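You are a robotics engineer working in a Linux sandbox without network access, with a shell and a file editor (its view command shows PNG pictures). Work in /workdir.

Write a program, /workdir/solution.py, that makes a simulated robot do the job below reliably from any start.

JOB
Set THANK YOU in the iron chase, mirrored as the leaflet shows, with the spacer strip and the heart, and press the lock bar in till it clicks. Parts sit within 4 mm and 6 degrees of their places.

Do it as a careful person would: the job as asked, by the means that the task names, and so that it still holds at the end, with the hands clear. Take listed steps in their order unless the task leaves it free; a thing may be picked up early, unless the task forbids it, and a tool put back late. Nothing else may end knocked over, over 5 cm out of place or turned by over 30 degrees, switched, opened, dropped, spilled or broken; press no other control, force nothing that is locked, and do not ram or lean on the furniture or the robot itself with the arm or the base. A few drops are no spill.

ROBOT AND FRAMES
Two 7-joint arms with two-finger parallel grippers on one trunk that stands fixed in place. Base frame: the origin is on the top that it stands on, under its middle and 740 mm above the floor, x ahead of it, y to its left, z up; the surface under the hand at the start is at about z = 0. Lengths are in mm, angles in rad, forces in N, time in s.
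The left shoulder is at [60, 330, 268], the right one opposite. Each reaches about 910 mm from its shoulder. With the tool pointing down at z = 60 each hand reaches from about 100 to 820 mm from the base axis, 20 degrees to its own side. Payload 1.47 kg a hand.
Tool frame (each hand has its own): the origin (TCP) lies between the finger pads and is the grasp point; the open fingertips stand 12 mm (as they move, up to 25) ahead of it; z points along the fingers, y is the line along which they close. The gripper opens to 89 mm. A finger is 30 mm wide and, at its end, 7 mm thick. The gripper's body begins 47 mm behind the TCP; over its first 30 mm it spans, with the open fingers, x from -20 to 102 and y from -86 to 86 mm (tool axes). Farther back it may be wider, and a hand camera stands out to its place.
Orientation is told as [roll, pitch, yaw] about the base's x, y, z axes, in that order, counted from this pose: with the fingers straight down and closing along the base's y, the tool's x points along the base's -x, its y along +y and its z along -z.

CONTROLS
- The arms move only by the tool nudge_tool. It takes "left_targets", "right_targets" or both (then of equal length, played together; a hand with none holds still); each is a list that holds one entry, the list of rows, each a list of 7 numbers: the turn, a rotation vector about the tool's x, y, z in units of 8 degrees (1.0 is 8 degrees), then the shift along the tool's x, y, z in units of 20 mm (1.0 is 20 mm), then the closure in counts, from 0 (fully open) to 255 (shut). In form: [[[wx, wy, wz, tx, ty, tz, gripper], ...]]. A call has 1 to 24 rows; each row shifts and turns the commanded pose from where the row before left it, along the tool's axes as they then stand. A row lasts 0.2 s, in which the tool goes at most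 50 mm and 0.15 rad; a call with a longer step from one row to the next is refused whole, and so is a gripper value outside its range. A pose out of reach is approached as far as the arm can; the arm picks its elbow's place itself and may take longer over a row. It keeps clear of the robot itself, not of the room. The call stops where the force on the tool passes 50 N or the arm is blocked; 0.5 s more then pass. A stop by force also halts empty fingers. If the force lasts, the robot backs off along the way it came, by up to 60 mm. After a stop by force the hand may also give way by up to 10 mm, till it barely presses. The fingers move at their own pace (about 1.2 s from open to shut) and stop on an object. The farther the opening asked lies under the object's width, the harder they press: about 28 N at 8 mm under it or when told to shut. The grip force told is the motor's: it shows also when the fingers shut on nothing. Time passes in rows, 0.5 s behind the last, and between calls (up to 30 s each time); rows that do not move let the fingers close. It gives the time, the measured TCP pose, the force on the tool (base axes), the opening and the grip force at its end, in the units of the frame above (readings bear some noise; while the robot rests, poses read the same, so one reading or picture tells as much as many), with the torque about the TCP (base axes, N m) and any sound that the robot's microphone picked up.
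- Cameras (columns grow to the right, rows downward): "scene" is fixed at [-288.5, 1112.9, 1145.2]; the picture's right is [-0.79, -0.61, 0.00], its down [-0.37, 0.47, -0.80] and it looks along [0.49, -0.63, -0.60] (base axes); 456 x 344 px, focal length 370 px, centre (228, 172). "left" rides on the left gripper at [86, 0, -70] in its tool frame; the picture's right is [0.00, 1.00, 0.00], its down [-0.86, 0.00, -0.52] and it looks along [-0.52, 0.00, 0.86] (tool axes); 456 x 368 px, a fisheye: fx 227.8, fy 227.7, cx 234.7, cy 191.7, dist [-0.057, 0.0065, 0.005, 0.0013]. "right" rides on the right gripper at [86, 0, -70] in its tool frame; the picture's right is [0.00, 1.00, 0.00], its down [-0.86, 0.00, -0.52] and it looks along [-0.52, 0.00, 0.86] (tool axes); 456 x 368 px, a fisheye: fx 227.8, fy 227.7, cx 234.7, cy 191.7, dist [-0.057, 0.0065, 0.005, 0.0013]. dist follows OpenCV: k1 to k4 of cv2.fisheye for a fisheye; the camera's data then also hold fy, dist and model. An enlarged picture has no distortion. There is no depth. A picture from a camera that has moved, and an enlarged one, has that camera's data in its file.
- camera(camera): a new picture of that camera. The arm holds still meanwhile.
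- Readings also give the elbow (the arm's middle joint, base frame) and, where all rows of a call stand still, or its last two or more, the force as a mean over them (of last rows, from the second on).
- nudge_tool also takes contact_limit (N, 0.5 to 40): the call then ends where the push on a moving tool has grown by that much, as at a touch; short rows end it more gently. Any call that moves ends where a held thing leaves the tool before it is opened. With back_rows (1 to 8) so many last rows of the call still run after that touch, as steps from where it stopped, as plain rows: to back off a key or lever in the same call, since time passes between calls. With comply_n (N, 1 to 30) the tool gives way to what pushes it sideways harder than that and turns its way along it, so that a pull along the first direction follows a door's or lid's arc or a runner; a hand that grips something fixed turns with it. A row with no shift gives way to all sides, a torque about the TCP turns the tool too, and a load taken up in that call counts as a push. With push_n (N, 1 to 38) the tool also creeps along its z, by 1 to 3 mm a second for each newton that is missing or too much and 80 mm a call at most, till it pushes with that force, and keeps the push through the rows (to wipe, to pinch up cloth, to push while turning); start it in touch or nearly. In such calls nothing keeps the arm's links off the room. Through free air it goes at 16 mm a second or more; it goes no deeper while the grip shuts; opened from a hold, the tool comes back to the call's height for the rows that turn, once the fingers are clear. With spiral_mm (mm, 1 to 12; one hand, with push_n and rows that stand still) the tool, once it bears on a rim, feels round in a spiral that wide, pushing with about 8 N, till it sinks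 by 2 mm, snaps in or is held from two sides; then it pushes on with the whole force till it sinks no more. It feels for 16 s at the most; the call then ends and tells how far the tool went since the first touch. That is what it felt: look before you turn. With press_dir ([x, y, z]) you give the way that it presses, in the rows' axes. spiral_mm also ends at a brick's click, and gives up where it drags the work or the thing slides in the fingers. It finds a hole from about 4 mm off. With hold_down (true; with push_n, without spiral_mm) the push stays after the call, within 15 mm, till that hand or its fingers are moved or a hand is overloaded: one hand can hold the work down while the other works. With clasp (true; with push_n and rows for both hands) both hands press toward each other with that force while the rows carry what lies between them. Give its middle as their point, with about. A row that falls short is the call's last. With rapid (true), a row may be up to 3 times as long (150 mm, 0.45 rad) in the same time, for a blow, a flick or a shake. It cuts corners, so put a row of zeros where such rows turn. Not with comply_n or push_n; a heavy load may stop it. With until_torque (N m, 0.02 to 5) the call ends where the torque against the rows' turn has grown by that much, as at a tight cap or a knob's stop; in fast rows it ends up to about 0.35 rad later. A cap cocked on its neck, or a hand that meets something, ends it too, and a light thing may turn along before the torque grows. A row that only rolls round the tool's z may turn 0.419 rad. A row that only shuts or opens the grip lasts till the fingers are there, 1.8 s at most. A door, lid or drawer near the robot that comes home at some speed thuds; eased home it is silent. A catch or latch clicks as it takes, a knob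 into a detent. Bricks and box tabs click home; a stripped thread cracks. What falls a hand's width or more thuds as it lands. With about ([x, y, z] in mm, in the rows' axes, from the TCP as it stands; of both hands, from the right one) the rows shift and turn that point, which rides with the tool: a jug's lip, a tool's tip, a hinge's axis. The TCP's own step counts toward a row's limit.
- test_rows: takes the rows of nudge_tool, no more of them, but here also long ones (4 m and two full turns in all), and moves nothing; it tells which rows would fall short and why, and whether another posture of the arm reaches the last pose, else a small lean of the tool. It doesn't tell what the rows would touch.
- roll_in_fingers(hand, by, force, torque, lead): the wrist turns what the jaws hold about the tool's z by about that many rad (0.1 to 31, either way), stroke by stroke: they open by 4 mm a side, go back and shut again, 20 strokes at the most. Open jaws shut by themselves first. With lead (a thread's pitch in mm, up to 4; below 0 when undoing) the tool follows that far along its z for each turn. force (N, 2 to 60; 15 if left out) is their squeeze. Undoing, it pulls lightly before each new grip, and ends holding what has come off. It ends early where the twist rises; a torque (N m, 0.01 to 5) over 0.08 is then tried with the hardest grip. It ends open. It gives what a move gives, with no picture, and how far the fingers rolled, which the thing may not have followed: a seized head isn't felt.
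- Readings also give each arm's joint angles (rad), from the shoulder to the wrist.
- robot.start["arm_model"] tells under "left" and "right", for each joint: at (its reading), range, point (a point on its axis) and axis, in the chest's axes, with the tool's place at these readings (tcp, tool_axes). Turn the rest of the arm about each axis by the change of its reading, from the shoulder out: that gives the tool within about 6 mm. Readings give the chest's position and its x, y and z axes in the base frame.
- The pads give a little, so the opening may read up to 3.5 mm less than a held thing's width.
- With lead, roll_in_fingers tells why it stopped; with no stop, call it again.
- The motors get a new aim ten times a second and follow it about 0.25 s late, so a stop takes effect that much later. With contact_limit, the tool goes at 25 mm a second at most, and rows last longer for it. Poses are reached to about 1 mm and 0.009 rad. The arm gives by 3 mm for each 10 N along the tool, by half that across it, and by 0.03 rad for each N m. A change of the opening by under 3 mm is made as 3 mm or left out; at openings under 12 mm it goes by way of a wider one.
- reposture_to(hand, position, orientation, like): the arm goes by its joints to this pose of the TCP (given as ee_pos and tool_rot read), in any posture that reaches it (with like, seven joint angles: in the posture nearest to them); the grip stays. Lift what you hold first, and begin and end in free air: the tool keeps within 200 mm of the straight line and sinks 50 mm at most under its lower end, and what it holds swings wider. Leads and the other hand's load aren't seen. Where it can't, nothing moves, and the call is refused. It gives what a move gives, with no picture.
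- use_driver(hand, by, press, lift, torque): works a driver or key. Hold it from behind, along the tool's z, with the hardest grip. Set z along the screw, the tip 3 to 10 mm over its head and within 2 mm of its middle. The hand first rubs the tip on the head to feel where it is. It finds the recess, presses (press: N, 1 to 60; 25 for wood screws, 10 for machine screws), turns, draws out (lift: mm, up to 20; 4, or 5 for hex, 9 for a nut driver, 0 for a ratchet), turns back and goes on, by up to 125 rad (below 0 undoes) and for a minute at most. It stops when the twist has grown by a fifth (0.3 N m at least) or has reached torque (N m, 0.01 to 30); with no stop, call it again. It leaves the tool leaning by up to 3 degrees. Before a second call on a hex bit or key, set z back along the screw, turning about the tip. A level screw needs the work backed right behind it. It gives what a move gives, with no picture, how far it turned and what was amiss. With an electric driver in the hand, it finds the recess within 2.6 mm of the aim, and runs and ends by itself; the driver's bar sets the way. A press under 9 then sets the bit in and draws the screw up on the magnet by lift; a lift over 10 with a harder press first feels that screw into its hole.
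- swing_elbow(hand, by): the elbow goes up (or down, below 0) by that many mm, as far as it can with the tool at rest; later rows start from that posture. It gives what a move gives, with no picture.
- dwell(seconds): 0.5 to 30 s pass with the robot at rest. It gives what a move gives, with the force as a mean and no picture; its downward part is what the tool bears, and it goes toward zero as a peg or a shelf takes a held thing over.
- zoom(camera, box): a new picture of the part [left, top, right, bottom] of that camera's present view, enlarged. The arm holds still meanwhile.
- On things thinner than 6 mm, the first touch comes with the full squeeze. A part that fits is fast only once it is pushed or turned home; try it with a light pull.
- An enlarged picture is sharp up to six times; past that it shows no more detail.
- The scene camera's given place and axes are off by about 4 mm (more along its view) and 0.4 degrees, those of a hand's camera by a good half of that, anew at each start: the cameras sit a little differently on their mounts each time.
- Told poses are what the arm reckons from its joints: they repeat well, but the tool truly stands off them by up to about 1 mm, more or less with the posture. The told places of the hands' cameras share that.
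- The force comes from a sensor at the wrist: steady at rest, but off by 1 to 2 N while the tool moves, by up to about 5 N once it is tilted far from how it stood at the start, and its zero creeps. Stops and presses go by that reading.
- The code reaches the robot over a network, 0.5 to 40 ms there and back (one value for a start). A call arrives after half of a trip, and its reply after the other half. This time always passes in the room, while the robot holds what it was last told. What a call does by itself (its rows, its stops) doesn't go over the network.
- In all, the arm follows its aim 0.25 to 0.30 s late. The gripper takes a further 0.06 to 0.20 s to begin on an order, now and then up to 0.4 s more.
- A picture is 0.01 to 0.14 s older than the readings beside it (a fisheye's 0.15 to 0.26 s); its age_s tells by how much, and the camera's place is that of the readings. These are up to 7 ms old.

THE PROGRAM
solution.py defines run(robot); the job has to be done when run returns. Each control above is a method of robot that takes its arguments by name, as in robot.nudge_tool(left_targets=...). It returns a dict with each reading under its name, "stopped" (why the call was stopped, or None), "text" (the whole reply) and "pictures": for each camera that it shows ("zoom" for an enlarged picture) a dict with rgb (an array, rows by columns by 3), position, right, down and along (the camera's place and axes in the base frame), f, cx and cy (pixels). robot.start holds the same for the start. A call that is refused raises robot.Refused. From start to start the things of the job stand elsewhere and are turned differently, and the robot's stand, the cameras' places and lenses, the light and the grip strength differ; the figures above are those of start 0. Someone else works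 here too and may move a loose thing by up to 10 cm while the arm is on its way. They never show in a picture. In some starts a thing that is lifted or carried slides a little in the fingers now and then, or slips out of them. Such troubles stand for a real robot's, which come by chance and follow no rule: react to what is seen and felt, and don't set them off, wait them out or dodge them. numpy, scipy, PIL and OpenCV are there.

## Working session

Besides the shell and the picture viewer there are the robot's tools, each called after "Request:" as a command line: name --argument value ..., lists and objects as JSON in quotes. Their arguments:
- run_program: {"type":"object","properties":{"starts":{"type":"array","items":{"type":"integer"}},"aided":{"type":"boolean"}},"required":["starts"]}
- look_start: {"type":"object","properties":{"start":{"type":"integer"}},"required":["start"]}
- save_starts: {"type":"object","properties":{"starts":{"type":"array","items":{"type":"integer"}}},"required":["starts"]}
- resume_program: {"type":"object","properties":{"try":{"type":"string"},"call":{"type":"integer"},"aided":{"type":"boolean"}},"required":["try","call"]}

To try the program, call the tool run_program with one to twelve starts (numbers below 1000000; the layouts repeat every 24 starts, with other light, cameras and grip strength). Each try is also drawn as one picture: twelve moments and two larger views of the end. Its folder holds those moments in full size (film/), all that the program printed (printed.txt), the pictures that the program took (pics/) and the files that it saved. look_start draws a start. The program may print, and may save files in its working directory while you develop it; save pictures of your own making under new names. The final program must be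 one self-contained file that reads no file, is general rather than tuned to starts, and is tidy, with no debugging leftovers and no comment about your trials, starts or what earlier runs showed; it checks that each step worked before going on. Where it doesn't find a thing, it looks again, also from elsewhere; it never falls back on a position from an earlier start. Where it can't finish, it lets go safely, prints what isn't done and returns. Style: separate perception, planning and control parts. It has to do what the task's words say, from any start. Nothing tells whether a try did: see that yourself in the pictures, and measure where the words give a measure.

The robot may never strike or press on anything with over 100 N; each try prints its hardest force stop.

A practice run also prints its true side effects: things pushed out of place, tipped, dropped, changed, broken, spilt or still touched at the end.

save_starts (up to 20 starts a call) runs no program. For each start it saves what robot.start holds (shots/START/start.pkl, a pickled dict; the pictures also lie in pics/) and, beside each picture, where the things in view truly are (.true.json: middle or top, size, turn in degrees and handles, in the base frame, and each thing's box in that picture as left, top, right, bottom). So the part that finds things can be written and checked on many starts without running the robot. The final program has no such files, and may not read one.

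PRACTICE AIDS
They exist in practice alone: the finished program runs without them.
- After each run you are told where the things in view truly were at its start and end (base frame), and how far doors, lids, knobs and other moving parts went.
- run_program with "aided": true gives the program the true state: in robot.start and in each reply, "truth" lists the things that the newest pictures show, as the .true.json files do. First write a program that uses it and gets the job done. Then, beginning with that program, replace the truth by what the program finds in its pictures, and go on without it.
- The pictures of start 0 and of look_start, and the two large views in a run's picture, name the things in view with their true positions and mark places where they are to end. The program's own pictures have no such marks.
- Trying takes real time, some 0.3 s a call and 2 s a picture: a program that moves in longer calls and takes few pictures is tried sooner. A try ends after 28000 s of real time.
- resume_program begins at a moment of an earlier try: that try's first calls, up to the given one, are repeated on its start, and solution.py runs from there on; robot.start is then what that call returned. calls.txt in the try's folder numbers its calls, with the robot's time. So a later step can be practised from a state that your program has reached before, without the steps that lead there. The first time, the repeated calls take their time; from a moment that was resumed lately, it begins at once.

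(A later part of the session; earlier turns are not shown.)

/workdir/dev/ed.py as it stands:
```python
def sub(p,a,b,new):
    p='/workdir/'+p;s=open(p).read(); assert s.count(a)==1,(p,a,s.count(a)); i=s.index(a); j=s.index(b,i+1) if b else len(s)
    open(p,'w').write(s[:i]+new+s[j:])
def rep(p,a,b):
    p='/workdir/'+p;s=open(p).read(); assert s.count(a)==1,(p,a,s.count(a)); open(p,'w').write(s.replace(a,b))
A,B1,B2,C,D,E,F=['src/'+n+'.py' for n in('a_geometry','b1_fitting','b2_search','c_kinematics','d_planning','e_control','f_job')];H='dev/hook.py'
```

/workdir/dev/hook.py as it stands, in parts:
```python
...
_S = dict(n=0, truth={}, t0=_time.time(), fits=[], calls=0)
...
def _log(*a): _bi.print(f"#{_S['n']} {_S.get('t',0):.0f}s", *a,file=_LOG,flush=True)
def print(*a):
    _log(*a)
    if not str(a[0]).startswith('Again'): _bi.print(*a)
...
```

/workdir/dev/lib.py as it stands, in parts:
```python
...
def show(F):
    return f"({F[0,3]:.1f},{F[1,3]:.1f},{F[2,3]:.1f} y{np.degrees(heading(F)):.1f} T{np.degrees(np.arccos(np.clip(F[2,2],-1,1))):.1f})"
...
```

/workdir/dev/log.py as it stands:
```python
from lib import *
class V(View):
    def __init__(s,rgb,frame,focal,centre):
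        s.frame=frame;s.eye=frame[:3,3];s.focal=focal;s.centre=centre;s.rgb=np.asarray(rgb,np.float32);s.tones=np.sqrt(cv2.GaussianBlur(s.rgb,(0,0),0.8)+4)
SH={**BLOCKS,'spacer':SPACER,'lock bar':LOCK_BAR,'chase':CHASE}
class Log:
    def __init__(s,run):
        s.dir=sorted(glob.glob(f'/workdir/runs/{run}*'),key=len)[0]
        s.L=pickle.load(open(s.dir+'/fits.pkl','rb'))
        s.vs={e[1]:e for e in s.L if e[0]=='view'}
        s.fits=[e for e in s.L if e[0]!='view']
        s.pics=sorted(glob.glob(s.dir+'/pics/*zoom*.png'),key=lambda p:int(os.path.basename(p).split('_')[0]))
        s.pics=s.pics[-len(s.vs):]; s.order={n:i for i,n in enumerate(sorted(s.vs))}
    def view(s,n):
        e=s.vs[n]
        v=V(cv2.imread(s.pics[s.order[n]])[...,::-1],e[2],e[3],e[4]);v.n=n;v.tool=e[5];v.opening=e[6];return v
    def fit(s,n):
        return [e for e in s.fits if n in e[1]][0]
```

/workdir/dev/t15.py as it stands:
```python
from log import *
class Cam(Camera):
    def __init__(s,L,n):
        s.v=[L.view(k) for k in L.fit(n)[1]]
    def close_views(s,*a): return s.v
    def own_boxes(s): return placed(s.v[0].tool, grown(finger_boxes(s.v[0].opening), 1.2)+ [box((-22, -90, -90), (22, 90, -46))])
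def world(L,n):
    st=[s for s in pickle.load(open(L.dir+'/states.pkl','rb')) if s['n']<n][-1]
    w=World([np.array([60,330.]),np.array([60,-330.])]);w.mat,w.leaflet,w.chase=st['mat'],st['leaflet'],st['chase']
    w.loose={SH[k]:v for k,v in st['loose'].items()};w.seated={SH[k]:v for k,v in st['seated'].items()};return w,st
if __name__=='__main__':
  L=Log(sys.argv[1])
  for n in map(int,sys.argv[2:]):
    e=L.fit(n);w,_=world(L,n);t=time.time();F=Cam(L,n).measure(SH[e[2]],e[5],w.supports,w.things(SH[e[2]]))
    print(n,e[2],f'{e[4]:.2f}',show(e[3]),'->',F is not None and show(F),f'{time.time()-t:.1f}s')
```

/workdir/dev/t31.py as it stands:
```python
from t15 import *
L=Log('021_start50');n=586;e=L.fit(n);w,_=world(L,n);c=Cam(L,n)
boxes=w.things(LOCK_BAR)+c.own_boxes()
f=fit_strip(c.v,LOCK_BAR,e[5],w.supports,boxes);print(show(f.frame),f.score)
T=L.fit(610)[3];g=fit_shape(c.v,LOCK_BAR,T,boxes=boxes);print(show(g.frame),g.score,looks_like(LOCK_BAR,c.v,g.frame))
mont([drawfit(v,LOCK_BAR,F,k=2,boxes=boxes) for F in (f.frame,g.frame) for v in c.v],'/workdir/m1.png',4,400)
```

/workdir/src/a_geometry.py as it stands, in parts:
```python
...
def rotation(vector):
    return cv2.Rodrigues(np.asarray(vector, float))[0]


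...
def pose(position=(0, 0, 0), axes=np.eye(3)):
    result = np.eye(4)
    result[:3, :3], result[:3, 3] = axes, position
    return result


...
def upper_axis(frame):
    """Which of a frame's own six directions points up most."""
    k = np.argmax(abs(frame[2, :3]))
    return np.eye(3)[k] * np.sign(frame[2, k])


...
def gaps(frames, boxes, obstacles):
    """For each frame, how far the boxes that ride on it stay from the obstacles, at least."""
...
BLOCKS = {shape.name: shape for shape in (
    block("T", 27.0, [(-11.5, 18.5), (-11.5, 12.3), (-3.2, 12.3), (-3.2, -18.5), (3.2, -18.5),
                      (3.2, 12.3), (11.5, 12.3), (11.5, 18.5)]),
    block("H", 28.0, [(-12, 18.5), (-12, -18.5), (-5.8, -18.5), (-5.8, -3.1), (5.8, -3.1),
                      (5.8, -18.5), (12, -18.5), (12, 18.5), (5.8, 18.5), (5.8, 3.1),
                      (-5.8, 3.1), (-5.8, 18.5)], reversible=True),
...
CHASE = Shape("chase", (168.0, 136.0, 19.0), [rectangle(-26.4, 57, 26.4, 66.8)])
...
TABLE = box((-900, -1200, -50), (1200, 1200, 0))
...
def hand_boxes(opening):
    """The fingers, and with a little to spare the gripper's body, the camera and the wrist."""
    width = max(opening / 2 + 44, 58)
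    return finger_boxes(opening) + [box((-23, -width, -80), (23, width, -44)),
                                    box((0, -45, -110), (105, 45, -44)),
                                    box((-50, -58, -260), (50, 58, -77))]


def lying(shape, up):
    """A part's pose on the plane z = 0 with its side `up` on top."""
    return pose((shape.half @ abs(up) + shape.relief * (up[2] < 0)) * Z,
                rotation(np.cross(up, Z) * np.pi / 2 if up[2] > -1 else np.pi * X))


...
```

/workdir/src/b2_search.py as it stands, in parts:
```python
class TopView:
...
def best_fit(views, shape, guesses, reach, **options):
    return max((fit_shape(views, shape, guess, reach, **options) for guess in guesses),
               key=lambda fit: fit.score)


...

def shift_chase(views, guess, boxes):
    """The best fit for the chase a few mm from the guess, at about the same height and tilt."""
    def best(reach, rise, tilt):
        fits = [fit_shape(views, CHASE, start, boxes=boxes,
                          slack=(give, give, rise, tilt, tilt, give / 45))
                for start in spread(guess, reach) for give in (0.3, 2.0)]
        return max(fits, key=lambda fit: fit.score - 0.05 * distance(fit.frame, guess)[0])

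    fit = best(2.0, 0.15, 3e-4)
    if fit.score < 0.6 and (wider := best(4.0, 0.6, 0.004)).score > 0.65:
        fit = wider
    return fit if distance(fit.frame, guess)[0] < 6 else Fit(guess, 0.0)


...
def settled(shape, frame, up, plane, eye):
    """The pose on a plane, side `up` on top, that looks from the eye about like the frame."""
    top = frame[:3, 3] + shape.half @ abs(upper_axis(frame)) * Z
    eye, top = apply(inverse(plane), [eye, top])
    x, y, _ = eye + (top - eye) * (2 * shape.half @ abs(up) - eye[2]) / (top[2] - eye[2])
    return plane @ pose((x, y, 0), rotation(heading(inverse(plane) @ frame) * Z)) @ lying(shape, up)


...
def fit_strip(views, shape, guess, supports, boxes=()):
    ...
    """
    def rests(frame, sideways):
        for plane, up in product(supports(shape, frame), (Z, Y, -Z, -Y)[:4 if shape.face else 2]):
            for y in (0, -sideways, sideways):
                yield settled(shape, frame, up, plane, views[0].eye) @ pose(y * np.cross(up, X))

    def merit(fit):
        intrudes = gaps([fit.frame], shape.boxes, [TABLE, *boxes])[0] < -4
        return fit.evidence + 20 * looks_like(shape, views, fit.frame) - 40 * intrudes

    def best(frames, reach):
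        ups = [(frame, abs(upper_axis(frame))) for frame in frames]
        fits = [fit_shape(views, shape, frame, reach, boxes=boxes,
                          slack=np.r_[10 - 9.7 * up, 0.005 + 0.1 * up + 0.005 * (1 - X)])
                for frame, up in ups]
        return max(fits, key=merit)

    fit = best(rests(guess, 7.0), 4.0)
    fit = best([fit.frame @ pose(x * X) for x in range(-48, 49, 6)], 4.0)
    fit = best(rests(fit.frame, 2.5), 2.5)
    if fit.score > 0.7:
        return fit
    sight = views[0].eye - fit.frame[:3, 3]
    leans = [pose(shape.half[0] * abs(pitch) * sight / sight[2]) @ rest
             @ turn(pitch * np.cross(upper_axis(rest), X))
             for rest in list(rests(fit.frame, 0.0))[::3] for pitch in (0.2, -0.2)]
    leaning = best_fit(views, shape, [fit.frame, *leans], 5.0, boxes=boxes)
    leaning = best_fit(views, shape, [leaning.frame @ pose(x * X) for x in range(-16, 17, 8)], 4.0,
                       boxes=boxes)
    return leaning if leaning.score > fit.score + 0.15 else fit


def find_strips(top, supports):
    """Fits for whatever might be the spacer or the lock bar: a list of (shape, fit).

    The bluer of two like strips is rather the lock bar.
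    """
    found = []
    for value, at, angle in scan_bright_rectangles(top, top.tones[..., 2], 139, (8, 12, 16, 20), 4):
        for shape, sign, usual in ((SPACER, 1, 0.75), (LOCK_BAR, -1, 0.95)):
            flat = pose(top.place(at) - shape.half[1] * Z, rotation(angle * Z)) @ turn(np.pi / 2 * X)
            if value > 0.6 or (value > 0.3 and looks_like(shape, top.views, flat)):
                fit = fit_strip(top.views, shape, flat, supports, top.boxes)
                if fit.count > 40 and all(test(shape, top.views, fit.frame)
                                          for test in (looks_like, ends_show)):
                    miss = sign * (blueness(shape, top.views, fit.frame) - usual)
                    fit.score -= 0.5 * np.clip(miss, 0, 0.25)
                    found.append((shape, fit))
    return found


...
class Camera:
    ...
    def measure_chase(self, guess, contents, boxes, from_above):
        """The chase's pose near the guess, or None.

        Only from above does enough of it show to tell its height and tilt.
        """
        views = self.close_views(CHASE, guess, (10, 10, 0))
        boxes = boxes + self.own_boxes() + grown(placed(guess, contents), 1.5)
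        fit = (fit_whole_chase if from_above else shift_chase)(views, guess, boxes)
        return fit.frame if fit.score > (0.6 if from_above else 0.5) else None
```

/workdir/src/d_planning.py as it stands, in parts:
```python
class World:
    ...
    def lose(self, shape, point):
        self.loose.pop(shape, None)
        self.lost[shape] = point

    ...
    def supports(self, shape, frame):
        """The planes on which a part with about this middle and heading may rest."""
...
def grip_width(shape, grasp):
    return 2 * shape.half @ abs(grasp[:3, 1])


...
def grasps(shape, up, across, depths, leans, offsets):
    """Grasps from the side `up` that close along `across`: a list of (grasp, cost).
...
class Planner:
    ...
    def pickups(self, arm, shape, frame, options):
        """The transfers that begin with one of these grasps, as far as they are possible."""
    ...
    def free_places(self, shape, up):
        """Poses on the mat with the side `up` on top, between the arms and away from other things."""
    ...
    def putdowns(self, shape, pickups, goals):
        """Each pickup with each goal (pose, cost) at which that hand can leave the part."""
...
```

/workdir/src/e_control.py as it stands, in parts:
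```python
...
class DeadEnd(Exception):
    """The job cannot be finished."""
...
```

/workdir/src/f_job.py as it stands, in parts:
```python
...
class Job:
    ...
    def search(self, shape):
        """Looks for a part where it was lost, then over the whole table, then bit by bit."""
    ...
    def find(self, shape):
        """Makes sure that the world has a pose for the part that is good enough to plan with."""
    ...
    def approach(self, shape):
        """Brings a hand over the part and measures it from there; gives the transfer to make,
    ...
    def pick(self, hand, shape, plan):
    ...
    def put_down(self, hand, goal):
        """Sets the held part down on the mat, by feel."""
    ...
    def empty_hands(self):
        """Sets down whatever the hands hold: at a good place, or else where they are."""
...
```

View /workdir/m1.png

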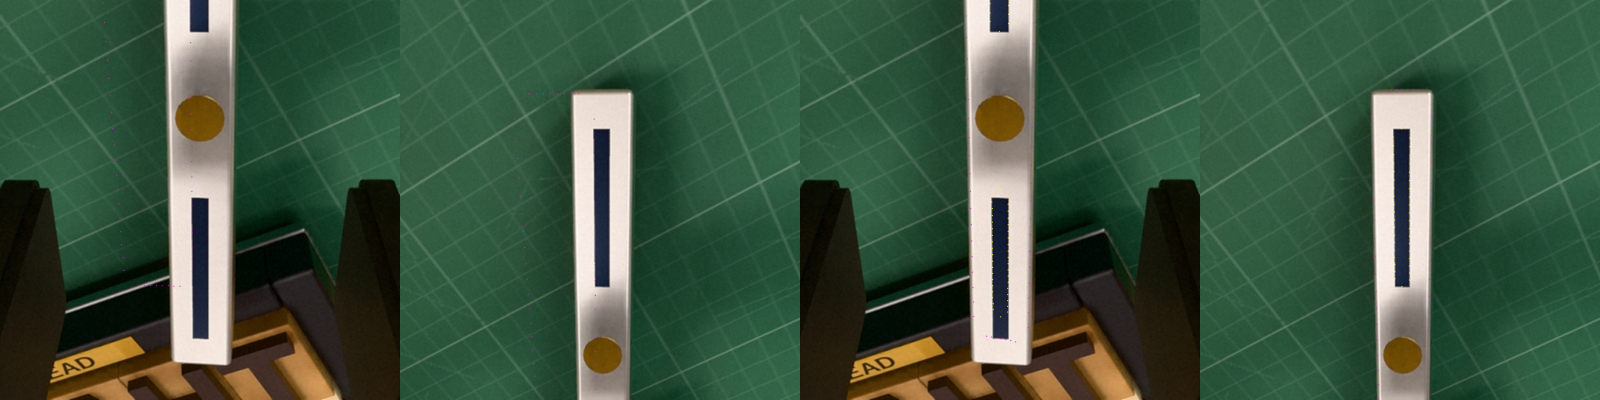

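```bash
cd /workdir/dev; cat > e1.py <<'E'
from ed import *
rep(B2,'''             for rest in list(rests(fit.frame, 0.0))[::3] for pitch in (0.2, -0.2)]
    leaning = best_fit(views, shape, [fit.frame, *leans], 5.0, boxes=boxes)
''','''             for rest in rests(guess, 5.0) for pitch in (0.2, -0.2)]
    leaning = best_fit(views, shape, [guess, fit.frame, *leans], 5.0, boxes=boxes)
''')
rep(B2,'sight = views[0].eye - fit.frame[:3, 3]','sight = views[0].eye - guess[:3, 3]')
E
python3 e1.py; python3 t15.py 021_start50 586; cat > t32.py <<'E'
from t15 import *
L=Log('021_start16');e=L.fit(519);v=[L.view(k) for k in e[1]];f=shift_chase(v,e[5],list(e[6]));print(f.score,show(f.frame))
E
python3 t32.py; cat ../src/d_planning.py
```

```text
586 lock bar 0.37 (331.6,61.9,16.0 y150.1 T90.0) -> (325.2,48.0,36.4 y150.5 T23.7) 1.4s
0.9616924685747931 (182.2,62.1,17.5 y-137.0 T4.0)


class World:
    """Where things were seen last."""

    def __init__(self, columns):
        self.columns = columns      # where the arms stand
        self.mat = None
        self.leaflet = None
        self.chase = None
        self.loose = {}             # poses in the base frame
        self.seated = {}            # how far each sticks out of its slot, to the left and the foot
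        self.lost = {}              # near which point to look for a thing
        self.glimpsed = set()       # what has not been seen from close by yet
        self.blocked = []           # places on the mat at which something unseen was felt
        self.refuted = []           # (part, point) where a closer look or the fingers found nothing

    def knows(self, shape):
        if shape is CHASE:
            return self.chase is not None and CHASE not in self.lost
        return shape in self.loose or shape in self.seated

    def lose(self, shape, point):
        self.loose.pop(shape, None)
        self.lost[shape] = point

    def refute(self, shape, point):
        self.lose(shape, point)
        self.refuted.append((shape, point))

    def from_slot(self, shape):
        """A loose part's pose, counted from its slot."""
        slot = self.chase @ slot_of(shape)
        return inverse(slot) @ nearest_twin(shape, self.loose[shape], slot)

    def misfit(self, shape):
        """How far a loose part is from lying flat in its slot; up to 1 it counts as set.

        One that rests on the rim or on another part lies much higher or more aslant than that.
        """
        frame = self.from_slot(shape)
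        return max(*abs(frame[:3, 3]) / (10, 3.5 if shape is SPACER else 10, 6.5),
                   distance(frame, np.eye(4))[1] / 0.22)

    def spacer_gap(self):
        """How far the spacer stands from its slot, if it stands in the chase; else None."""
        frame = self.from_slot(SPACER)
        gap = -frame[1, 3]
        shift, angle = distance(frame, pose(-gap * Y))
        return gap if -2 < gap < 22 and shift < 5 and angle < 0.15 else None

    def count_as_set(self, shape):
        low = shape.corners(self.from_slot(shape)).min(0)
        self.seated[shape] = np.minimum(low + shape.half, 0)[:2]
        del self.loose[shape]
        self.glimpsed.discard(shape)

    def contents(self):
        return [part for shape in self.seated for part in placed(slot_of(shape), shape.boxes)]

    def loose_boxes(self, without=None):
        return [part for shape, frame in self.loose.items() if shape is not without
                for part in placed(frame, shape.boxes)]

    def things(self, without=None):
        if self.chase is None:
            return self.loose_boxes(without)
        return self.loose_boxes(without) + placed(self.chase, chase_boxes() + self.contents())

    def supports(self, shape, frame):
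        """The planes on which a part with about this middle and heading may rest."""
        if self.chase is not None and all(abs(inverse(self.chase) @ frame)[:2, 3] < BED):
            return [self.chase @ pose(BED_Z * Z)]
        level = pose(frame[:3, 3] * (1, 1, 0), rotation(heading(frame) * Z))
        middle, half = self.mat
        if shape.relief:
            inside = min(half[:2] - abs(inverse(middle) @ level)[:2, 3])
            return [pose(MAT_TOP * Z)] * int(inside > -8) + [level] * int(inside < 8)
        steps = np.arange(-70, 71, 5)
        points = apply(inverse(middle) @ level, np.outer(steps, X))
        on_mat = steps[(abs(points[:, :2]) < half[:2]).all(1)]
        if len(on_mat) < 2:
            return [level]
        slope = MAT_TOP / (70 + abs(on_mat).min())
        tipped = level @ pose(70 * slope * Z, rotation(-slope * np.sign(on_mat.mean()) * Y))
        return [pose(MAT_TOP * Z)] * int(abs(on_mat).min() < 15) + [tipped] * (len(on_mat) < 18)

    def leaflet_boxes(self):
        """The room behind the leaflet's front, which leans back by about 35 degrees."""
        if not self.leaflet:
            return []
        x, low, high = self.leaflet
        return placed(pose((x - 6, 0, 0), rotation(0.6 * Y)),
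                      [box((0, low - 25, -20), (150, high + 25, 340))])

    def robot_boxes(self, point):
        """The robot's mast, and its round columns as they face the point."""
        mast = [box((-110, -46, 0), (46, 46, 105)), box((-150, -18, 0), (18, 18, 600))]
        return mast + [part for at in self.columns for part in placed(
            pose((*at, 0), rotation(np.arctan2(*(point[:2] - at)[::-1]) * Z)),
            [box((-64, -45, 0), (64, 45, 14)), box((-50, -42, 0), (50, 42, 330))])]

    def obstacles(self, near, without=None):
        return ([TABLE] + ([self.mat] if self.mat else [])
                + self.leaflet_boxes() + self.robot_boxes(near) + self.things(without))

    def merit(self, shape, fit):
        return fit.score - 0.15 * sum(np.linalg.norm(point - fit.frame[:3, 3]) < 15
                                      for other, point in self.refuted if other is shape)

    def take_in(self, sightings):
        """Keeps the best sighting of each part that lies where a part can lie."""
        def overlap(shape, frame, boxes):
            return bool(boxes) and gaps([frame], shape.boxes, boxes)[0] < -7

        done, taken = set(self.seated), self.leaflet_boxes()
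        if self.knows(CHASE):
            done.add(CHASE)
            taken += placed(self.chase, self.contents())
        for shape, fit in sorted(sightings, key=lambda sighting: -self.merit(*sighting)):
            frame, known = fit.frame, self.loose.get(shape)
            if (shape in done or self.merit(shape, fit) < 0.55 or not -12 < frame[2, 3] < 70
                    or (shape is not CHASE and overlap(shape, frame, taken))):
                continue
            done.add(shape)
            self.lost.pop(shape, None)
            if shape is CHASE:
                self.chase = frame
                self.glimpsed.add(shape)
                continue
            if known is not None:
                shift, angle = distance(known, nearest_twin(shape, frame, known))
                if shift < 12 and (angle < 0.2 or shape is LOCK_BAR):
                    taken += placed(known, shape.boxes)
                    continue
                if fit.score < 0.8:
                    continue
            taken += placed(frame, shape.boxes)
            self.loose = {other: at for other, at in self.loose.items()
                          if not overlap(other, at, placed(frame, shape.boxes))} | {shape: frame}
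            self.glimpsed.add(shape)


@dataclass
class Transfer:
    """One hand takes a part and brings it to a goal: a pose on the mat, or None for its slot."""
    arm: Arm
    frame: np.ndarray       # the part's pose
    grasp: np.ndarray       # the tool's pose in the part's frame
    opening: float          # of the fingers on their way down
    cost: float
    goal: np.ndarray = None


STANDOFF = 55.0             # how far over a grasp the hand stands to look
HOVER = 36.0                # how far over its slot a part is held to look
GRIP_DEPTH = {SPACER: 11.0, LOCK_BAR: 7.0}
PAD = np.array([(x, 0, -z) for x in np.arange(-13, 14, 2.0) for z in np.arange(1.5, 26, 2.0)])
MEETING = np.array([370.0, 0.0, 200.0])     # where the hands pass a strip
PASSING_OFFSET = 32.0
PRESS_LIMIT = 45.0          # N


def grip_width(shape, grasp):
    return 2 * shape.half @ abs(grasp[:3, 1])


def standoff(frame, grasp):
    return frame @ pose(STANDOFF * upper_axis(frame)) @ grasp


def next_up(up):
    """The side that a toppled block is to have on top after a quarter turn."""
    return X if up[2] else Z


def grasps(shape, up, across, depths, leans, offsets):
    """Grasps from the side `up` that close along `across`: a list of (grasp, cost).

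    A depth is that of the fingers' lowest corner; an offset runs along the tool's x.
    """
    tip = fingertip(2 * shape.half @ abs(across))
    found = []
    for sign, depth, lean, offset in product((1, -1), depths, leans, offsets):
        upright = np.c_[np.cross(up, sign * across), sign * across, -up]
        axes, slant = upright @ rotation(lean * Y), abs(np.sin(lean))
        end = up * (shape.half @ abs(up) - depth + 6 * slant) + offset * upright[:, 0]
        touching = apply(pose(end, axes), PAD)
        touching = touching[(abs(touching) < shape.half - 0.5).all(1)]
        if len(touching) > 14:
            cost = 25 / len(touching) + 0.05 * abs(touching.mean(0) @ upright[:, 0]) + 3 * slant
            found.append((pose(end - tip * axes[:, 2], axes), cost))
    return found


class Planner:
    """Chooses hands, grasps, places and ways.  It moves nothing."""

    def __init__(self, world, arms):
        self.world, self.arms = world, arms
        self.failures = {arm: [] for arm in arms}       # tool poses that came to nothing

    def reach_costs(self, arm, *stages):
        """What it costs to take the tool through its poses of the stages, one after the other."""
        costs, last = arm.costs(*stages), np.array(stages[-1])
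        for tool in self.failures[arm]:
            costs += 8 * ((np.linalg.norm(last[:, :3, 3] - tool[:3, 3], axis=1) < 25)
                          & (abs(last[:, :3, :3] - tool[:3, :3]).max((1, 2)) < 0.15))
        return costs

    def entry(self, shape):
        """Where a part goes down, counted from its slot, so as to miss its neighbours."""
        before, above = neighbours(shape)
        x, y = {SPACER: (-3.5, -17.0), LOCK_BAR: (0.0, -3.5)}.get(shape, (-4.0, -3.0))
        for other in before[-1:]:
            x += self.world.seated[other][0]
        for line in above[-1:]:
            y += min(self.world.seated[other][1] for other in line)
        return np.array([x, y, 0.0])

    def release_heights(self, shape, tools, reserve=0.0):
        """How high over its slot a part has to be let go, held so, for the fingers to be clear."""
        obstacles = chase_boxes() + self.world.contents()
        fingers = finger_boxes(shape.size[1] + 3)
        spots = [self.entry(shape)]
        if shape is not SPACER:
            spots += [0 * X, reserve * (X - Y)]
        heights = np.full(len(tools), np.inf)
        for height in np.arange(14.0, -0.1, -0.5):
            room = [gaps(pose(spot + height * Z) @ slot_of(shape) @ np.array(tools), fingers,
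                         obstacles) for spot in spots]
            heights[np.min(room, 0) > 0.9] = height
        return heights

    def seating_grasps(self, shape):
        """For each hand, the grasps with which it can put the part in its slot, cheapest first."""
        offsets = (-24, -12, 0, 12, 24) if shape in STRIPS else (-12, -8, -5, -2, 0, 2, 5, 8, 12)
        options = grasps(shape, Z, Y, [GRIP_DEPTH.get(shape, 8.0)], (0, 0.3, -0.3, 0.55, -0.55),
                         offsets)
        tools, costs = np.array([tool for tool, _ in options]), np.array([c for _, c in options])
        heights = self.release_heights(shape, tools, reserve=2.0)
        costs += 0.4 * (heights - heights.min()) if heights.min() < np.inf else np.inf
        slot = self.world.chase @ pose(self.entry(shape)) @ slot_of(shape)
        low = np.array([slot @ pose(min(h, 14) * Z) @ tool for h, tool in zip(heights, tools)])
        obstacles = self.world.obstacles(slot[:3, 3], shape)
        costs[gaps(low, hand_boxes(shape.size[1] + 3), obstacles) < 0.3] = np.inf
        options = {}
        for arm in self.arms:
            total = costs + self.reach_costs(arm, slot @ pose(HOVER * Z) @ tools, low)
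            options[arm] = [(tools[k], total[k]) for k in np.argsort(total) if total[k] < np.inf]
        return options

    def holding_costs(self, arm, shape, frames, tools):
        """What it costs to take (or leave) a part at each pose with each grasp, and how wide the
        fingers may stand there."""
        low = np.array(frames) @ np.array(tools)
        costs = self.reach_costs(arm, [standoff(*pair) for pair in zip(frames, tools)], low)
        openings = np.zeros(len(low))
        obstacles = self.world.obstacles(low[:, :3, 3].mean(0), shape)
        widths = np.round([grip_width(shape, tool) for tool in tools], 1)
        for width, spare in product(set(widths), (14.0, 7.0)):
            rows = np.flatnonzero((widths == width) & (costs < np.inf) & (openings == 0))
            if len(rows):
                boxes = hand_boxes(width + spare) + finger_boxes(width)
                openings[rows[gaps(low[rows], boxes, obstacles) > 1.2]] = width + spare
        return np.where(openings > 0, costs + (openings < widths + 10), np.inf), openings

    def pickups(self, arm, shape, frame, options):
        """The transfers that begin with one of these grasps, as far as they are possible."""
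        if not options:
            return []
        costs, openings = self.holding_costs(arm, shape, [frame] * len(options),
                                             [tool for tool, _ in options])
        return [Transfer(arm, frame, tool, opening, cost + more)
                for (tool, cost), more, opening in zip(options, costs, openings) if more < np.inf]

    def free_places(self, shape, up):
        """Poses on the mat with the side `up` on top, between the arms and away from other things."""
        middle, half = self.world.mat
        spots = np.array(list(product(range(250, 480, 25), range(-300, 301, 25))))
        others = (self.world.things(shape) + self.world.leaflet_boxes()
                  + [(place, shape.half + 20) for place in self.world.blocked])
        places = []
        for angle in np.arange(8) * np.pi / 4:
            frames = np.array([pose((*spot, MAT_TOP), rotation(angle * Z))
                               for spot in spots]) @ lying(shape, up)
            corners = (inverse(middle) @ frames @ np.c_[CORNERS * shape.half, np.ones(8)].T)[:, :2]
            free = np.flatnonzero((abs(corners).max(2) < half[:2] - 12).all(1)
                                  & (gaps(frames, shape.boxes, others) > 28))
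            places += list(frames[list({free[np.hypot(*((spots[free] - near) * (2, 1)).T).argmin()]
                                        for near in ((370, 0), (340, 130), (340, -130)) if len(free)})])
        return places

    def putdowns(self, shape, pickups, goals):
        """Each pickup with each goal (pose, cost) at which that hand can leave the part."""
        transfers = []
        for arm in self.arms:
            pairs = list(product(sorted((one for one in pickups if one.arm is arm),
                                        key=lambda one: one.cost)[:12], goals))
            if pairs:
                costs, _ = self.holding_costs(arm, shape, [goal for _, (goal, _) in pairs],
                                              [one.grasp for one, _ in pairs])
                transfers += [replace(one, goal=goal, cost=one.cost + cost + more)
                              for (one, (goal, cost)), more in zip(pairs, costs) if more < np.inf]
        return transfers

    def resting_place(self, arm, shape, grasp):
        """Where a hand can best leave the part that it holds, or None."""
        up = upper_axis(turn(np.pi * X) @ inverse(grasp))
        goals = self.staging_goals(shape, up, self.onward_grasps(shape, up))
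        goals += [(place, 50.0) for place in self.free_places(shape, up)]
        found = self.putdowns(shape, [Transfer(arm, None, grasp, 0.0, 0.0)], goals)
        return min(found, key=lambda one: one.cost).goal if found else None

    def onward_grasps(self, shape, up):
        """For each hand, the grasps that bring a part on from lying with that side up.

        With its face up it goes to its slot.  Else a strip is taken off its middle, for the other
        hand to take over, and a block by a leaning hand that can tip it upright.
        """
        if up[2] == 1:
            return self.seating_grasps(shape)
        if shape in STRIPS:
            deepest = min(2 * shape.half @ abs(up) - 2.5, 12.0)
            options = grasps(shape, up, np.cross(up, X), [deepest], [0], [PASSING_OFFSET])
        else:
            options = grasps(shape, up, np.cross(up, next_up(up)), (26.0, 21.0, 16.0, 12.0, 8.0),
                             (0.6, -0.6, 0.97, -0.97), (-8, -4, 0, 4, 8, 14, -14, 20, -20))
            options = [(tool, cost) for tool, cost in sorted(options, key=lambda one: one[1])
                       if tool[:3, 2] @ next_up(up) < 0 and gaps(
                           [lying(shape, side) @ tool for side in (up, next_up(up))],
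                           hand_boxes(grip_width(shape, tool) + 7), [TABLE]).min() > 2.5][:12]
        return {arm: [] if arm.tuck and shape in STRIPS else options for arm in self.arms}

    def staging_goals(self, shape, up, onward):
        """Free places from which the part can go on, each with what that will cost."""
        places = self.free_places(shape, up)
        costs = np.full(len(places), np.inf)
        for arm, options in onward.items():
            for tool, cost in options[:6] if places else []:
                costs = np.minimum(costs, cost + self.holding_costs(arm, shape, places,
                                                                    [tool] * len(places))[0])
        return [(place, 4 + cost) for place, cost in zip(places, costs) if cost < np.inf]

    def transfers(self, shape, frame):
        """The ways to bring a part that lies there nearer to its slot, the best first."""
        up = upper_axis(frame)
        onward = self.onward_grasps(shape, up)
        twins = [frame] + [frame @ turn(np.pi * Z)] * int(shape.reversible and up[2] == 1)
        found = [one for arm in self.arms for twin in twins
                 for one in self.pickups(arm, shape, twin, onward[arm])]
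        if shape.relief and up[2] < 1:
            found = self.putdowns(shape, found,
                                  [(place, -4.0) for place in self.free_places(shape, next_up(up))])
        if min((one.cost for one in found), default=np.inf) > 6:
            offsets = (-55, -40, -20, 0, 20, 40, 55) if shape in STRIPS else (-14, -7, 0, 7, 14)
            options = [option for across in np.eye(3)
                       if across @ up == 0 and 2 * shape.half @ across < 60
                       for option in grasps(shape, up, across, (12.0, 7.0, 4.5),
                                            (0, 0.35, -0.35, 0.7), offsets)]
            pickups = [one for arm in self.arms
                       for one in self.pickups(arm, shape, frame, options)]
            found += self.putdowns(shape, pickups, self.staging_goals(shape, up, onward))
        return sorted(found, key=lambda one: one.cost)

    def meeting(self, shape, side, grasp):
        """Where a hand offers the strip that it holds, and the other hand's grasp on it.

        The hands lean 45 degrees apart, with their cameras toward opposite ends of the strip.
        """
        face = Z if abs(grasp[2, 1]) > 0.7 else grasp[:3, 1].round()
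        taking = min((tool for tool, _ in grasps(shape, face, np.cross(face, X), [12.0], [0],
                                                 [PASSING_OFFSET])),
                     key=lambda tool: tool[:3, 0] @ grasp[:3, 0])
        giver, taker = sorted((arm for arm in self.arms if not arm.tuck),
                              key=lambda arm: arm.side != side)
        sign = np.sign(giver.base[1])
        along, down = sign * np.sign(face @ grasp[:3, 1]) * X, unit(np.array([0, -sign, -1.0]))
        offers = np.array([pose(MEETING, rotation(angle * Z)) @ pose(
            PASSING_OFFSET * along - 8 * down, np.c_[along, np.cross(down, along), down])
            for angle in (0, 0.3, -0.3, 0.6, -0.6)])
        takes = offers @ inverse(grasp) @ taking
        costs = (self.reach_costs(giver, offers)
                 + self.reach_costs(taker, takes @ pose(-150 * Z), takes))
        return offers[np.argmin(costs)], taking

    def stops(self, shape, plan):
        """The tool's poses at the end of a transfer: where it arrives and where it goes then."""
        if plan.goal is not None:
            return [pose(45 * Z) @ plan.goal @ plan.grasp, plan.goal @ plan.grasp]
        if upper_axis(plan.frame)[2] < 1:
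            return [self.meeting(shape, plan.arm.side, plan.grasp)[0]]
        return [self.world.chase @ pose(self.entry(shape) + height * Z) @ slot_of(shape) @ plan.grasp
                for height in (HOVER, 6.0)]

    def pokes(self, spot, yaws, busy):
        """Tool poses that put the shut fingertips on a spot, turned by one of the yaws against
        its axes: a list of (arm, pose), the best first."""
        leans = (0.0, 0.3, -0.3, 0.55, -0.55)
        tools = np.array([spot @ turn(lean * Y) @ tool_pose(fingertip(0) * Z, yaw)
                          for yaw in yaws for lean in leans])
        costs = 5 * np.abs(leans * len(yaws))
        costs[gaps(tools, hand_boxes(0)[6:], self.world.obstacles(spot[:3, 3])) < 5] = np.inf
        return self.ranked(busy, costs, tools, pose(STANDOFF * Z) @ tools, tools)

    def way_out(self, shape, busy):
        """A shift after which a part can be taken, and the pokes that could draw it there."""
        frame = self.world.loose[shape]
        room = np.array([gaps([frame], shape.boxes, [thing])[0]
                         for thing in self.world.obstacles(frame[:3, 3], shape)])
        for length, angle in product((15, 30, 50), np.arange(8) * np.pi / 4):
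            way = length * rotation((heading(frame) + angle) * Z)[:, 0]
            passing = [pose(share * way) @ frame for share in (0.25, 0.5, 0.75, 1)]
            left = np.array([gaps(passing, shape.boxes, [thing]).min()
                             for thing in self.world.obstacles(frame[:3, 3], shape)])
            if all(left > np.minimum(room - 0.5, 2)) and self.transfers(shape, passing[2]):
                up = upper_axis(frame)
                top = frame @ pose(shape.half * up + shape.relief * (up[2] > 0) * Z) @ inverse(
                    pose(axes=lying(shape, up)[:3, :3]))
                return way, self.pokes(top, np.arange(4) * np.pi / 2, busy)
        return None, []

    def ranked(self, busy, costs, tools, *stages):
        """The tool poses as (arm, pose), the cheapest first; the `busy` arm is preferred."""
        found = [(cost + 0.6 * (arm is not busy), arm, tool) for arm in self.arms
                 for cost, tool in zip(costs + self.reach_costs(arm, *stages), tools)]
        return [(arm, tool) for cost, arm, tool in sorted(found, key=lambda one: one[0])
                if cost < np.inf]

    def viewpoints(self, target, eyes, busy):
        """Tool poses that put a camera at one of the eyes with the target in plain sight:
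        a list of (arm, pose), the best first."""
        tools = [pose(eye, tool[:3, :3]) @ pose(-CAMERA_IN_TOOL[:3, 3]) for eye in eyes
                 for tool in (tool_pose((0, 0, 0), yaw, pitch) for pitch in (0, 0.25)
                              for yaw in np.arange(8) * np.pi / 4)]
        sight = unit(np.array([apply(inverse(tool), target) for tool in tools])
                     - CAMERA_IN_TOOL[:3, 3])
        costs = 4 * np.linalg.norm(sight - (-0.3, 0, 0.95), axis=1)
        costs[(costs > 2.4) | (gaps(tools, hand_boxes(FULLY_OPEN),
                                    self.world.obstacles(target)) < 15)] = np.inf
        return self.ranked(busy, costs, tools, tools)

    def routes(self, arm, start, roll, end, boxes, carried):
        """Series of waypoints round the arm's column, as low as is clear for the boxes on the tool.

        The tool may spin either way, as far as the last joint, now at `roll`, allows.
        """
        (r0, a0), (r1, a1) = arm.polar(start[:3, 3]), arm.polar(end[:3, 3])
        tilts = [rotation_vector(rotation(-tool_yaw(frame) * Z) @ frame[:3, :3] @ TOOL_DOWN)
                 for frame in (start, end)]
        obstacles = grown([TABLE], 36) + self.world.leaflet_boxes() + self.world.things(carried)
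        farthest = max(start[0, 3], end[0, 3], 380)
        centring = a1 - a0 + arm.sense * roll
        off = wrap(tool_yaw(end) - tool_yaw(start) - centring)
        for spin in centring + np.array([off, off - 2 * np.pi * np.sign(off)][:1 + (abs(off) > 2.3)]):
            count = int(max(np.linalg.norm(end[:3, 3] - start[:3, 3]) / 30, abs(spin) / 0.12)) + 2
            way = []
            for t in np.linspace(0, 1, count):
                x, y = arm.base + (r0 + t * (r1 - r0)) * rotation((a0 + t * (a1 - a0)) * Z)[:2, 0]
                way.append(pose((min(x, farthest), y, start[2, 3] + t * (end[2, 3] - start[2, 3])),
                                rotation((tool_yaw(start) + t * spin) * Z)
                                @ rotation(tilts[0] + t * (tilts[1] - tilts[0])) @ TOOL_DOWN))
            for height in (0, 80, 95, 110, 130, 160, 200, 260, 330):
                lifted = [raised(frame, height) for frame in way]
                if gaps(lifted, boxes, obstacles).min() > 8:
                    break
            yield lifted + [end]
```

```bash
cd /workdir/dev; cat > e1.py <<'E'
from ed import *
sub(B2,'''    def rests(frame, sideways):''','''    def merit(fit):''','''    def rests(frame, shifts, pitches):
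        sides = (Z, Y, -Z, -Y)[:4 if shape.face else 2]
        for plane, up, shift, pitch in product(supports(shape, frame), sides, shifts, pitches):
            lifted, across = plane @ pose(shape.half[0] * abs(pitch) * Z), np.cross(up, X)
            yield (settled(shape, frame, up, lifted, views[0].eye)
                   @ pose(shift * across, rotation(pitch * across)))

''')
sub(B2,'''    fit = best(rests(guess, 7.0), 4.0)''','''

def find_strips''','''    def search(pitches, fine_shifts, fine_pitches):
        fit = best(rests(guess, (0, -7, 7), pitches), 4.0)
        fit = best([fit.frame @ pose(x * X) for x in range(-48, 49, 6)], 4.0)
        return best(rests(fit.frame, fine_shifts, fine_pitches), 2.5)

    level = search([0], (0, -2.5, 2.5), [0])
    if level.score > 0.7:
        return level
    leaning = search((0.2, -0.2), [0], np.arange(-0.35, 0.4, 0.1))
    leaning = best_fit(views, shape, [leaning.frame, guess], 2.5, boxes=boxes,
                       slack=(6, 6, 6, 0.1, 0.1, 0.1))
    return leaning if leaning.score > level.score + 0.15 else level
''')
rep(B2,'''def shift_chase(''','''def nudge_chase(''')
rep(B2,'''else shift_chase)''','''else nudge_chase)''')
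rep(B2,'''def nudge_chase(''','''def refit_chase(''')
rep(B2,'''else nudge_chase)''','''else refit_chase)''')
E
python3 e1.py; python3 t15.py 021_start50 586 610 561 515;python3 t31.py
```

```text
586 lock bar 0.37 (331.6,61.9,16.0 y150.1 T90.0) -> (324.6,49.7,32.7 y150.5 T19.2) 2.5s
610 lock bar 0.83 (326.9,50.1,28.1 y-29.6 T9.9) -> (329.5,49.8,25.7 y-29.6 T6.4) 2.3s
561 lock bar 0.77 (375.4,1.0,18.5 y0.2 T0.3) -> (375.4,1.0,18.5 y0.2 T0.3) 0.9s
515 lock bar 0.75 (468.2,524.1,16.0 y42.3 T89.9) -> (468.2,524.1,16.0 y42.3 T89.9) 0.9s
(324.6,49.7,32.7 y150.5 T19.2) 0.855762693243704
(325.6,48.3,29.1 y-29.7 T15.2) 0.7847290708136093 True
```

```bash
cd /workdir; sed -n '195,273p' src/a_geometry.py; cat build.sh; cat dev/ag.sh
```

```text
                 [rectangle(20, -2, 60, 2), rectangle(-60, -2, -20, 2)], reversible=True, bevel=2.0)
CHASE = Shape("chase", (168.0, 136.0, 19.0), [rectangle(-26.4, 57, 26.4, 66.8)])
STRIPS = (SPACER, LOCK_BAR)

BED = np.array([71.15, 55.15])          # half the room inside the chase
BED_Z = 4.0 - CHASE.half[2]             # its floor, from the chase's middle
RIM_HEIGHT = 15.0                       # over the floor
RIM_BEVEL = 0.3
MAT_TOP = 8.0
LEAFLET_WIDTH = 420.0
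TABLE = box((-900, -1200, -50), (1200, 1200, 0))
# The leaflet's steps: lines from the head to the foot, each from right to left (mirrored).
LINES = ([BLOCKS[name] for name in "THANK"], [SPACER],
         [BLOCKS[name] for name in ("Y", "O", "U", "heart")], [LOCK_BAR])
STEPS = [shape for line in LINES for shape in line]
# What room is left in the full chase, along a line and across the lines.
PLAY = 2 * BED - (SPACER.size[0], sum(line[0].size[1] for line in LINES))

FINGER_HALF_WIDTH = 15.0
FINGER_THICKNESS = 7.0
FULLY_OPEN = 88.8
CAMERA_IN_TOOL = pose((86, 0, -70), np.array([[0, -0.857, -0.515], [1, 0, 0], [0, -0.515, 0.857]]))


def fingertip(opening):
    """How far the fingertips stand ahead of the TCP; their links swing on an arc."""
    return np.sqrt(55.0 ** 2 - (opening / 2 - 8.5) ** 2) - 30.4


def finger_boxes(opening):
    inner, tip, x = opening / 2, fingertip(opening), FINGER_HALF_WIDTH
    boxes = []
    for sign in (1, -1):
        boxes += [box((-x, sign * inner, tip - 17), (x, sign * (inner + FINGER_THICKNESS), tip)),
                  box((-x, sign * inner, tip - 42), (x, sign * (inner + 14), tip - 17)),
                  box((-19, sign * inner, -47), (19, sign * (inner + 36), tip - 38))]
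    return boxes


def hand_boxes(opening):
    """The fingers, and with a little to spare the gripper's body, the camera and the wrist."""
    width = max(opening / 2 + 44, 58)
    return finger_boxes(opening) + [box((-23, -width, -80), (23, width, -44)),
                                    box((0, -45, -110), (105, 45, -44)),
                                    box((-50, -58, -260), (50, 58, -77))]


def lying(shape, up):
    """A part's pose on the plane z = 0 with its side `up` on top."""
    return pose((shape.half @ abs(up) + shape.relief * (up[2] < 0)) * Z,
                rotation(np.cross(up, Z) * np.pi / 2 if up[2] > -1 else np.pi * X))


def neighbours(shape):
    """The parts to the right of a part in its line, and the lines above it."""
    k = [shape in line for line in LINES].index(True)
    return LINES[k][:LINES[k].index(shape)], LINES[:k]


def slot_of(shape):
    """A part's place in the chase, with all parts pushed to the head and to the right."""
    before, above = neighbours(shape)
    x = BED[0] - sum(other.size[0] for other in before) - shape.half[0] if shape.relief else 0.0
    y = BED[1] - sum(line[0].size[1] for line in above) - shape.half[1]
    return pose((x, y, BED_Z + shape.half[2]))


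def chase_boxes():
    x, y, z = CHASE.half
    return [box((-x, -y, -z), (x, y, BED_Z))] + [
        wall for sign in (1, -1) for wall in (box((sign * BED[0], -y, -z), (sign * x, y, z)),
                                              box((-x, sign * BED[1], -z), (x, sign * y, z)))]


def nearest_twin(shape, frame, reference):
    """Of the poses in which a part looks the same, the one nearest the reference."""
    axes = np.eye(3) if not shape.face else [Z] if shape.reversible else []
    return min([frame] + [frame @ turn(np.pi * axis) for axis in axes],
               key=lambda twin: distance(twin, reference)[1])
#!/bin/bash
cd /workdir; cat src/*.py > solution.py; [ "$1" = final ] || cat dev/hook.py >> solution.py; [ -n "$2" ] && cat "$2" >> solution.py; python3 -c "import ast;ast.parse(open('solution.py').read())"; python3 -m pyflakes solution.py 2>/dev/null | head; wc -l solution.py
#!/bin/bash
for r in /workdir/runs/$1_start*; do echo "== ${r##*/} $(tail -1 $r/log.txt | cut -d' ' -f2-)"; grep -E "${2:-Again|False [0-9t]|DRAG|short|REFUSED}" $r/log.txt | grep -v -E 'PICK| plan ' | sed -e 's/array(//g; s/  */ /g' | awk '{k=$3" "$4" "$5" "$6" "$7; c[k]++; if(c[k]<=2) print}' | cut -c1-${3:-140} | head -${4:-14}; done
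```

```bash
cd /workdir; cat > dev/x_topple.py <<'E'

def _tip(job, shape, side):
    world, planner = job.world, job.planner
    def transfers(shape, frame):
        up = upper_axis(frame)
        options = grasps(shape, up, np.cross(up, side), (26.0, 21.0, 16.0, 12.0, 8.0), (0.6, -0.6, 0.97, -0.97), (-8, -4, 0, 4, 8, 14, -14, 20, -20))
        options = [(tool, cost) for tool, cost in sorted(options, key=lambda one: one[1]) if tool[:3, 2] @ side < 0 and gaps([lying(shape, s) @ tool for s in (up, side)], hand_boxes(grip_width(shape, tool) + 7), [TABLE]).min() > 2.5][:12]
        found = [one for arm in planner.arms for one in planner.pickups(arm, shape, frame, options)]
        return sorted(planner.putdowns(shape, found, [(p, 0) for p in planner.free_places(shape, side)]), key=lambda one: one.cost)
    planner.transfers = transfers
    try:
        for _ in range(3):
            try:
                job.find(shape); plan = job.approach(shape)
                if plan is None: _log('NO TIP', shape.name); return
                job.pick(job.active, shape, plan); job.put_down(job.active, plan.goal); _log('TOPPLED', shape.name, side); return
            except Trouble as t:
                _log('Again test', t); job.empty_hands()
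    finally:
        del planner.transfers
_sv = Job.survey
def _survey(job, thorough):
    _sv(job, thorough)
    if not _S.get('toppled') and all(map(job.world.knows, (*BLOCKS.values(), CHASE))):
        _S['toppled'] = 1
        job.find(CHASE)
        for name, sides in (('T', [X]), ('H', [Y]), ('A', [X, -Z])):
            for side in sides: _tip(job, BLOCKS[name], side)
        for name in 'THA':
            job.world.lose(BLOCKS[name], job.world.loose[BLOCKS[name]][:3, 3] + (20, 15, 0))
Job.survey = _survey
_adv = Job.advance
def _advance(job, shape):
    if shape.name == 'N': raise DeadEnd('test over')
    return _adv(job, shape)
Job.advance = _advance
E
./build.sh dev dev/x_topple.py
```

```text
2543 solution.py
```

Request:
run_program --starts '[5,7]' --aided true

```text
start 5: the program ran to its end; ended at 488 s after 298 calls; force stops 0; side effects: none; picture: runs/022_start5/film.png
truly, at the start (base frame, mm): iron chase middle [238.0, -11.0, 18.0], turned 75.0 degrees; letter t block middle [487.0, 394.0, 20.0], turned -72.0 degrees; letter h block middle [533.0, 38.0, 15.0], turned 151.0 degrees; letter a block middle [295.0, 551.0, 20.0], turned -27.0 degrees; letter n block middle [294.0, 274.0, 20.0], turned 22.0 degrees; letter k block middle [223.0, 451.0, 20.0], turned 9.0 degrees; letter y block middle [392.0, 296.0, 20.0], turned 37.0 degrees; letter o block middle [492.0, 481.0, 20.0], turned -115.0 degrees; letter u block middle [296.0, -326.0, 16.0], turned -4.0 degrees; heart block middle [482.0, -41.0, 20.0], turned -123.0 degrees; spacer strip middle [472.0, 176.0, 17.0], turned 66.0 degrees; lock bar middle [440.0, 500.0, 19.0], turned -95.0 degrees; letter l block middle [360.0, 510.0, 20.0], turned -100.0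 degrees; letter e block middle [275.0, 370.0, 20.0], turned -86.0 degrees; receipt printer plug middle [820.0, -20.0, 186.0], turned 90.0 degrees; green work mat middle [360.0, 150.0, 4.0], turned -90.0 degrees
truly, at the end (base frame, mm): iron chase middle [238.0, -11.0, 18.0], turned 75.0 degrees; letter t block middle [220.0, 53.0, 24.0], turned 75.0 degrees; letter h block middle [213.0, 27.0, 24.0], turned 75.0 degrees; letter a block middle [206.0, -2.0, 24.0], turned 75.0 degrees; letter n block middle [294.0, 274.0, 20.0], turned 22.0 degrees; letter k block middle [223.0, 451.0, 20.0], turned 9.0 degrees; letter y block middle [392.0, 296.0, 20.0], turned 37.0 degrees; letter o block middle [492.0, 481.0, 20.0], turned -115.0 degrees; letter u block middle [296.0, -326.0, 16.0], turned -4.0 degrees; heart block middle [482.0, -41.0, 20.0], turned -124.0 degrees; spacer strip middle [472.0, 176.0, 17.0], turned 66.0 degrees; lock bar middle [440.0, 500.0, 19.0], turned -95.0 degrees
Not done: N, K, spacer, Y, O, U, heart, lock bar, the click; test over.

start 7: the program ran to its end; ended at 603 s after 353 calls; force stops 0; side effects: none; picture: runs/022_start7/film.png
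truly, at the start (base frame, mm): iron chase middle [217.0, 5.0, 18.0], turned -177.0 degrees; letter t block middle [293.0, 162.0, 20.0], turned 39.0 degrees; letter h block middle [403.0, -112.0, 20.0], turned -1.0 degrees; letter a block middle [152.0, 219.0, 18.0], turned 49.0 degrees; letter n block middle [185.0, 131.0, 20.0], turned 46.0 degrees; letter k block middle [440.0, 313.0, 20.0], turned 166.0 degrees; letter y block middle [293.0, 290.0, 20.0], turned 69.0 degrees; letter o block middle [285.0, 418.0, 20.0], turned 45.0 degrees; letter u block middle [227.0, -354.0, 20.0], turned -88.0 degrees; heart block middle [384.0, -284.0, 20.0], turned -44.0 degrees; spacer strip middle [162.0, 419.0, 17.0], turned 169.0 degrees; lock bar middle [388.0, 184.0, 16.0], turned 119.0 degrees; wood type leaflet middle [582.0, 179.0, 133.0], turned -93.0 degrees; letter l block middle [310.0, 360.0, 20.0], turned -100.0 degrees; letter e block middle [225.0, 220.0, 20.0], turned -86.0 degrees; green work mat middle [310.0, 0.0, 4.0], turned -90.0 degrees
truly, at the end (base frame, mm): iron chase middle [217.0, 5.0, 18.0], turned -177.0 degrees; letter t block middle [162.0, -32.0, 24.0], turned -177.0 degrees; letter h block middle [189.0, -31.0, 24.0], turned 3.0 degrees; letter a block middle [218.0, -29.0, 24.0], turned -177.0 degrees; letter n block middle [185.0, 131.0, 20.0], turned 46.0 degrees; letter k block middle [440.0, 313.0, 20.0], turned 166.0 degrees; letter y block middle [293.0, 290.0, 20.0], turned 69.0 degrees; letter o block middle [285.0, 418.0, 20.0], turned 45.0 degrees; letter u block middle [227.0, -354.0, 20.0], turned -88.0 degrees; heart block middle [384.0, -284.0, 20.0], turned -44.0 degrees; spacer strip middle [162.0, 419.0, 17.0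], turned 169.0 degrees; lock bar middle [388.0, 184.0, 16.0], turned 119.0 degrees
Not done: N, K, spacer, Y, O, U, heart, lock bar, the click; test over.
```

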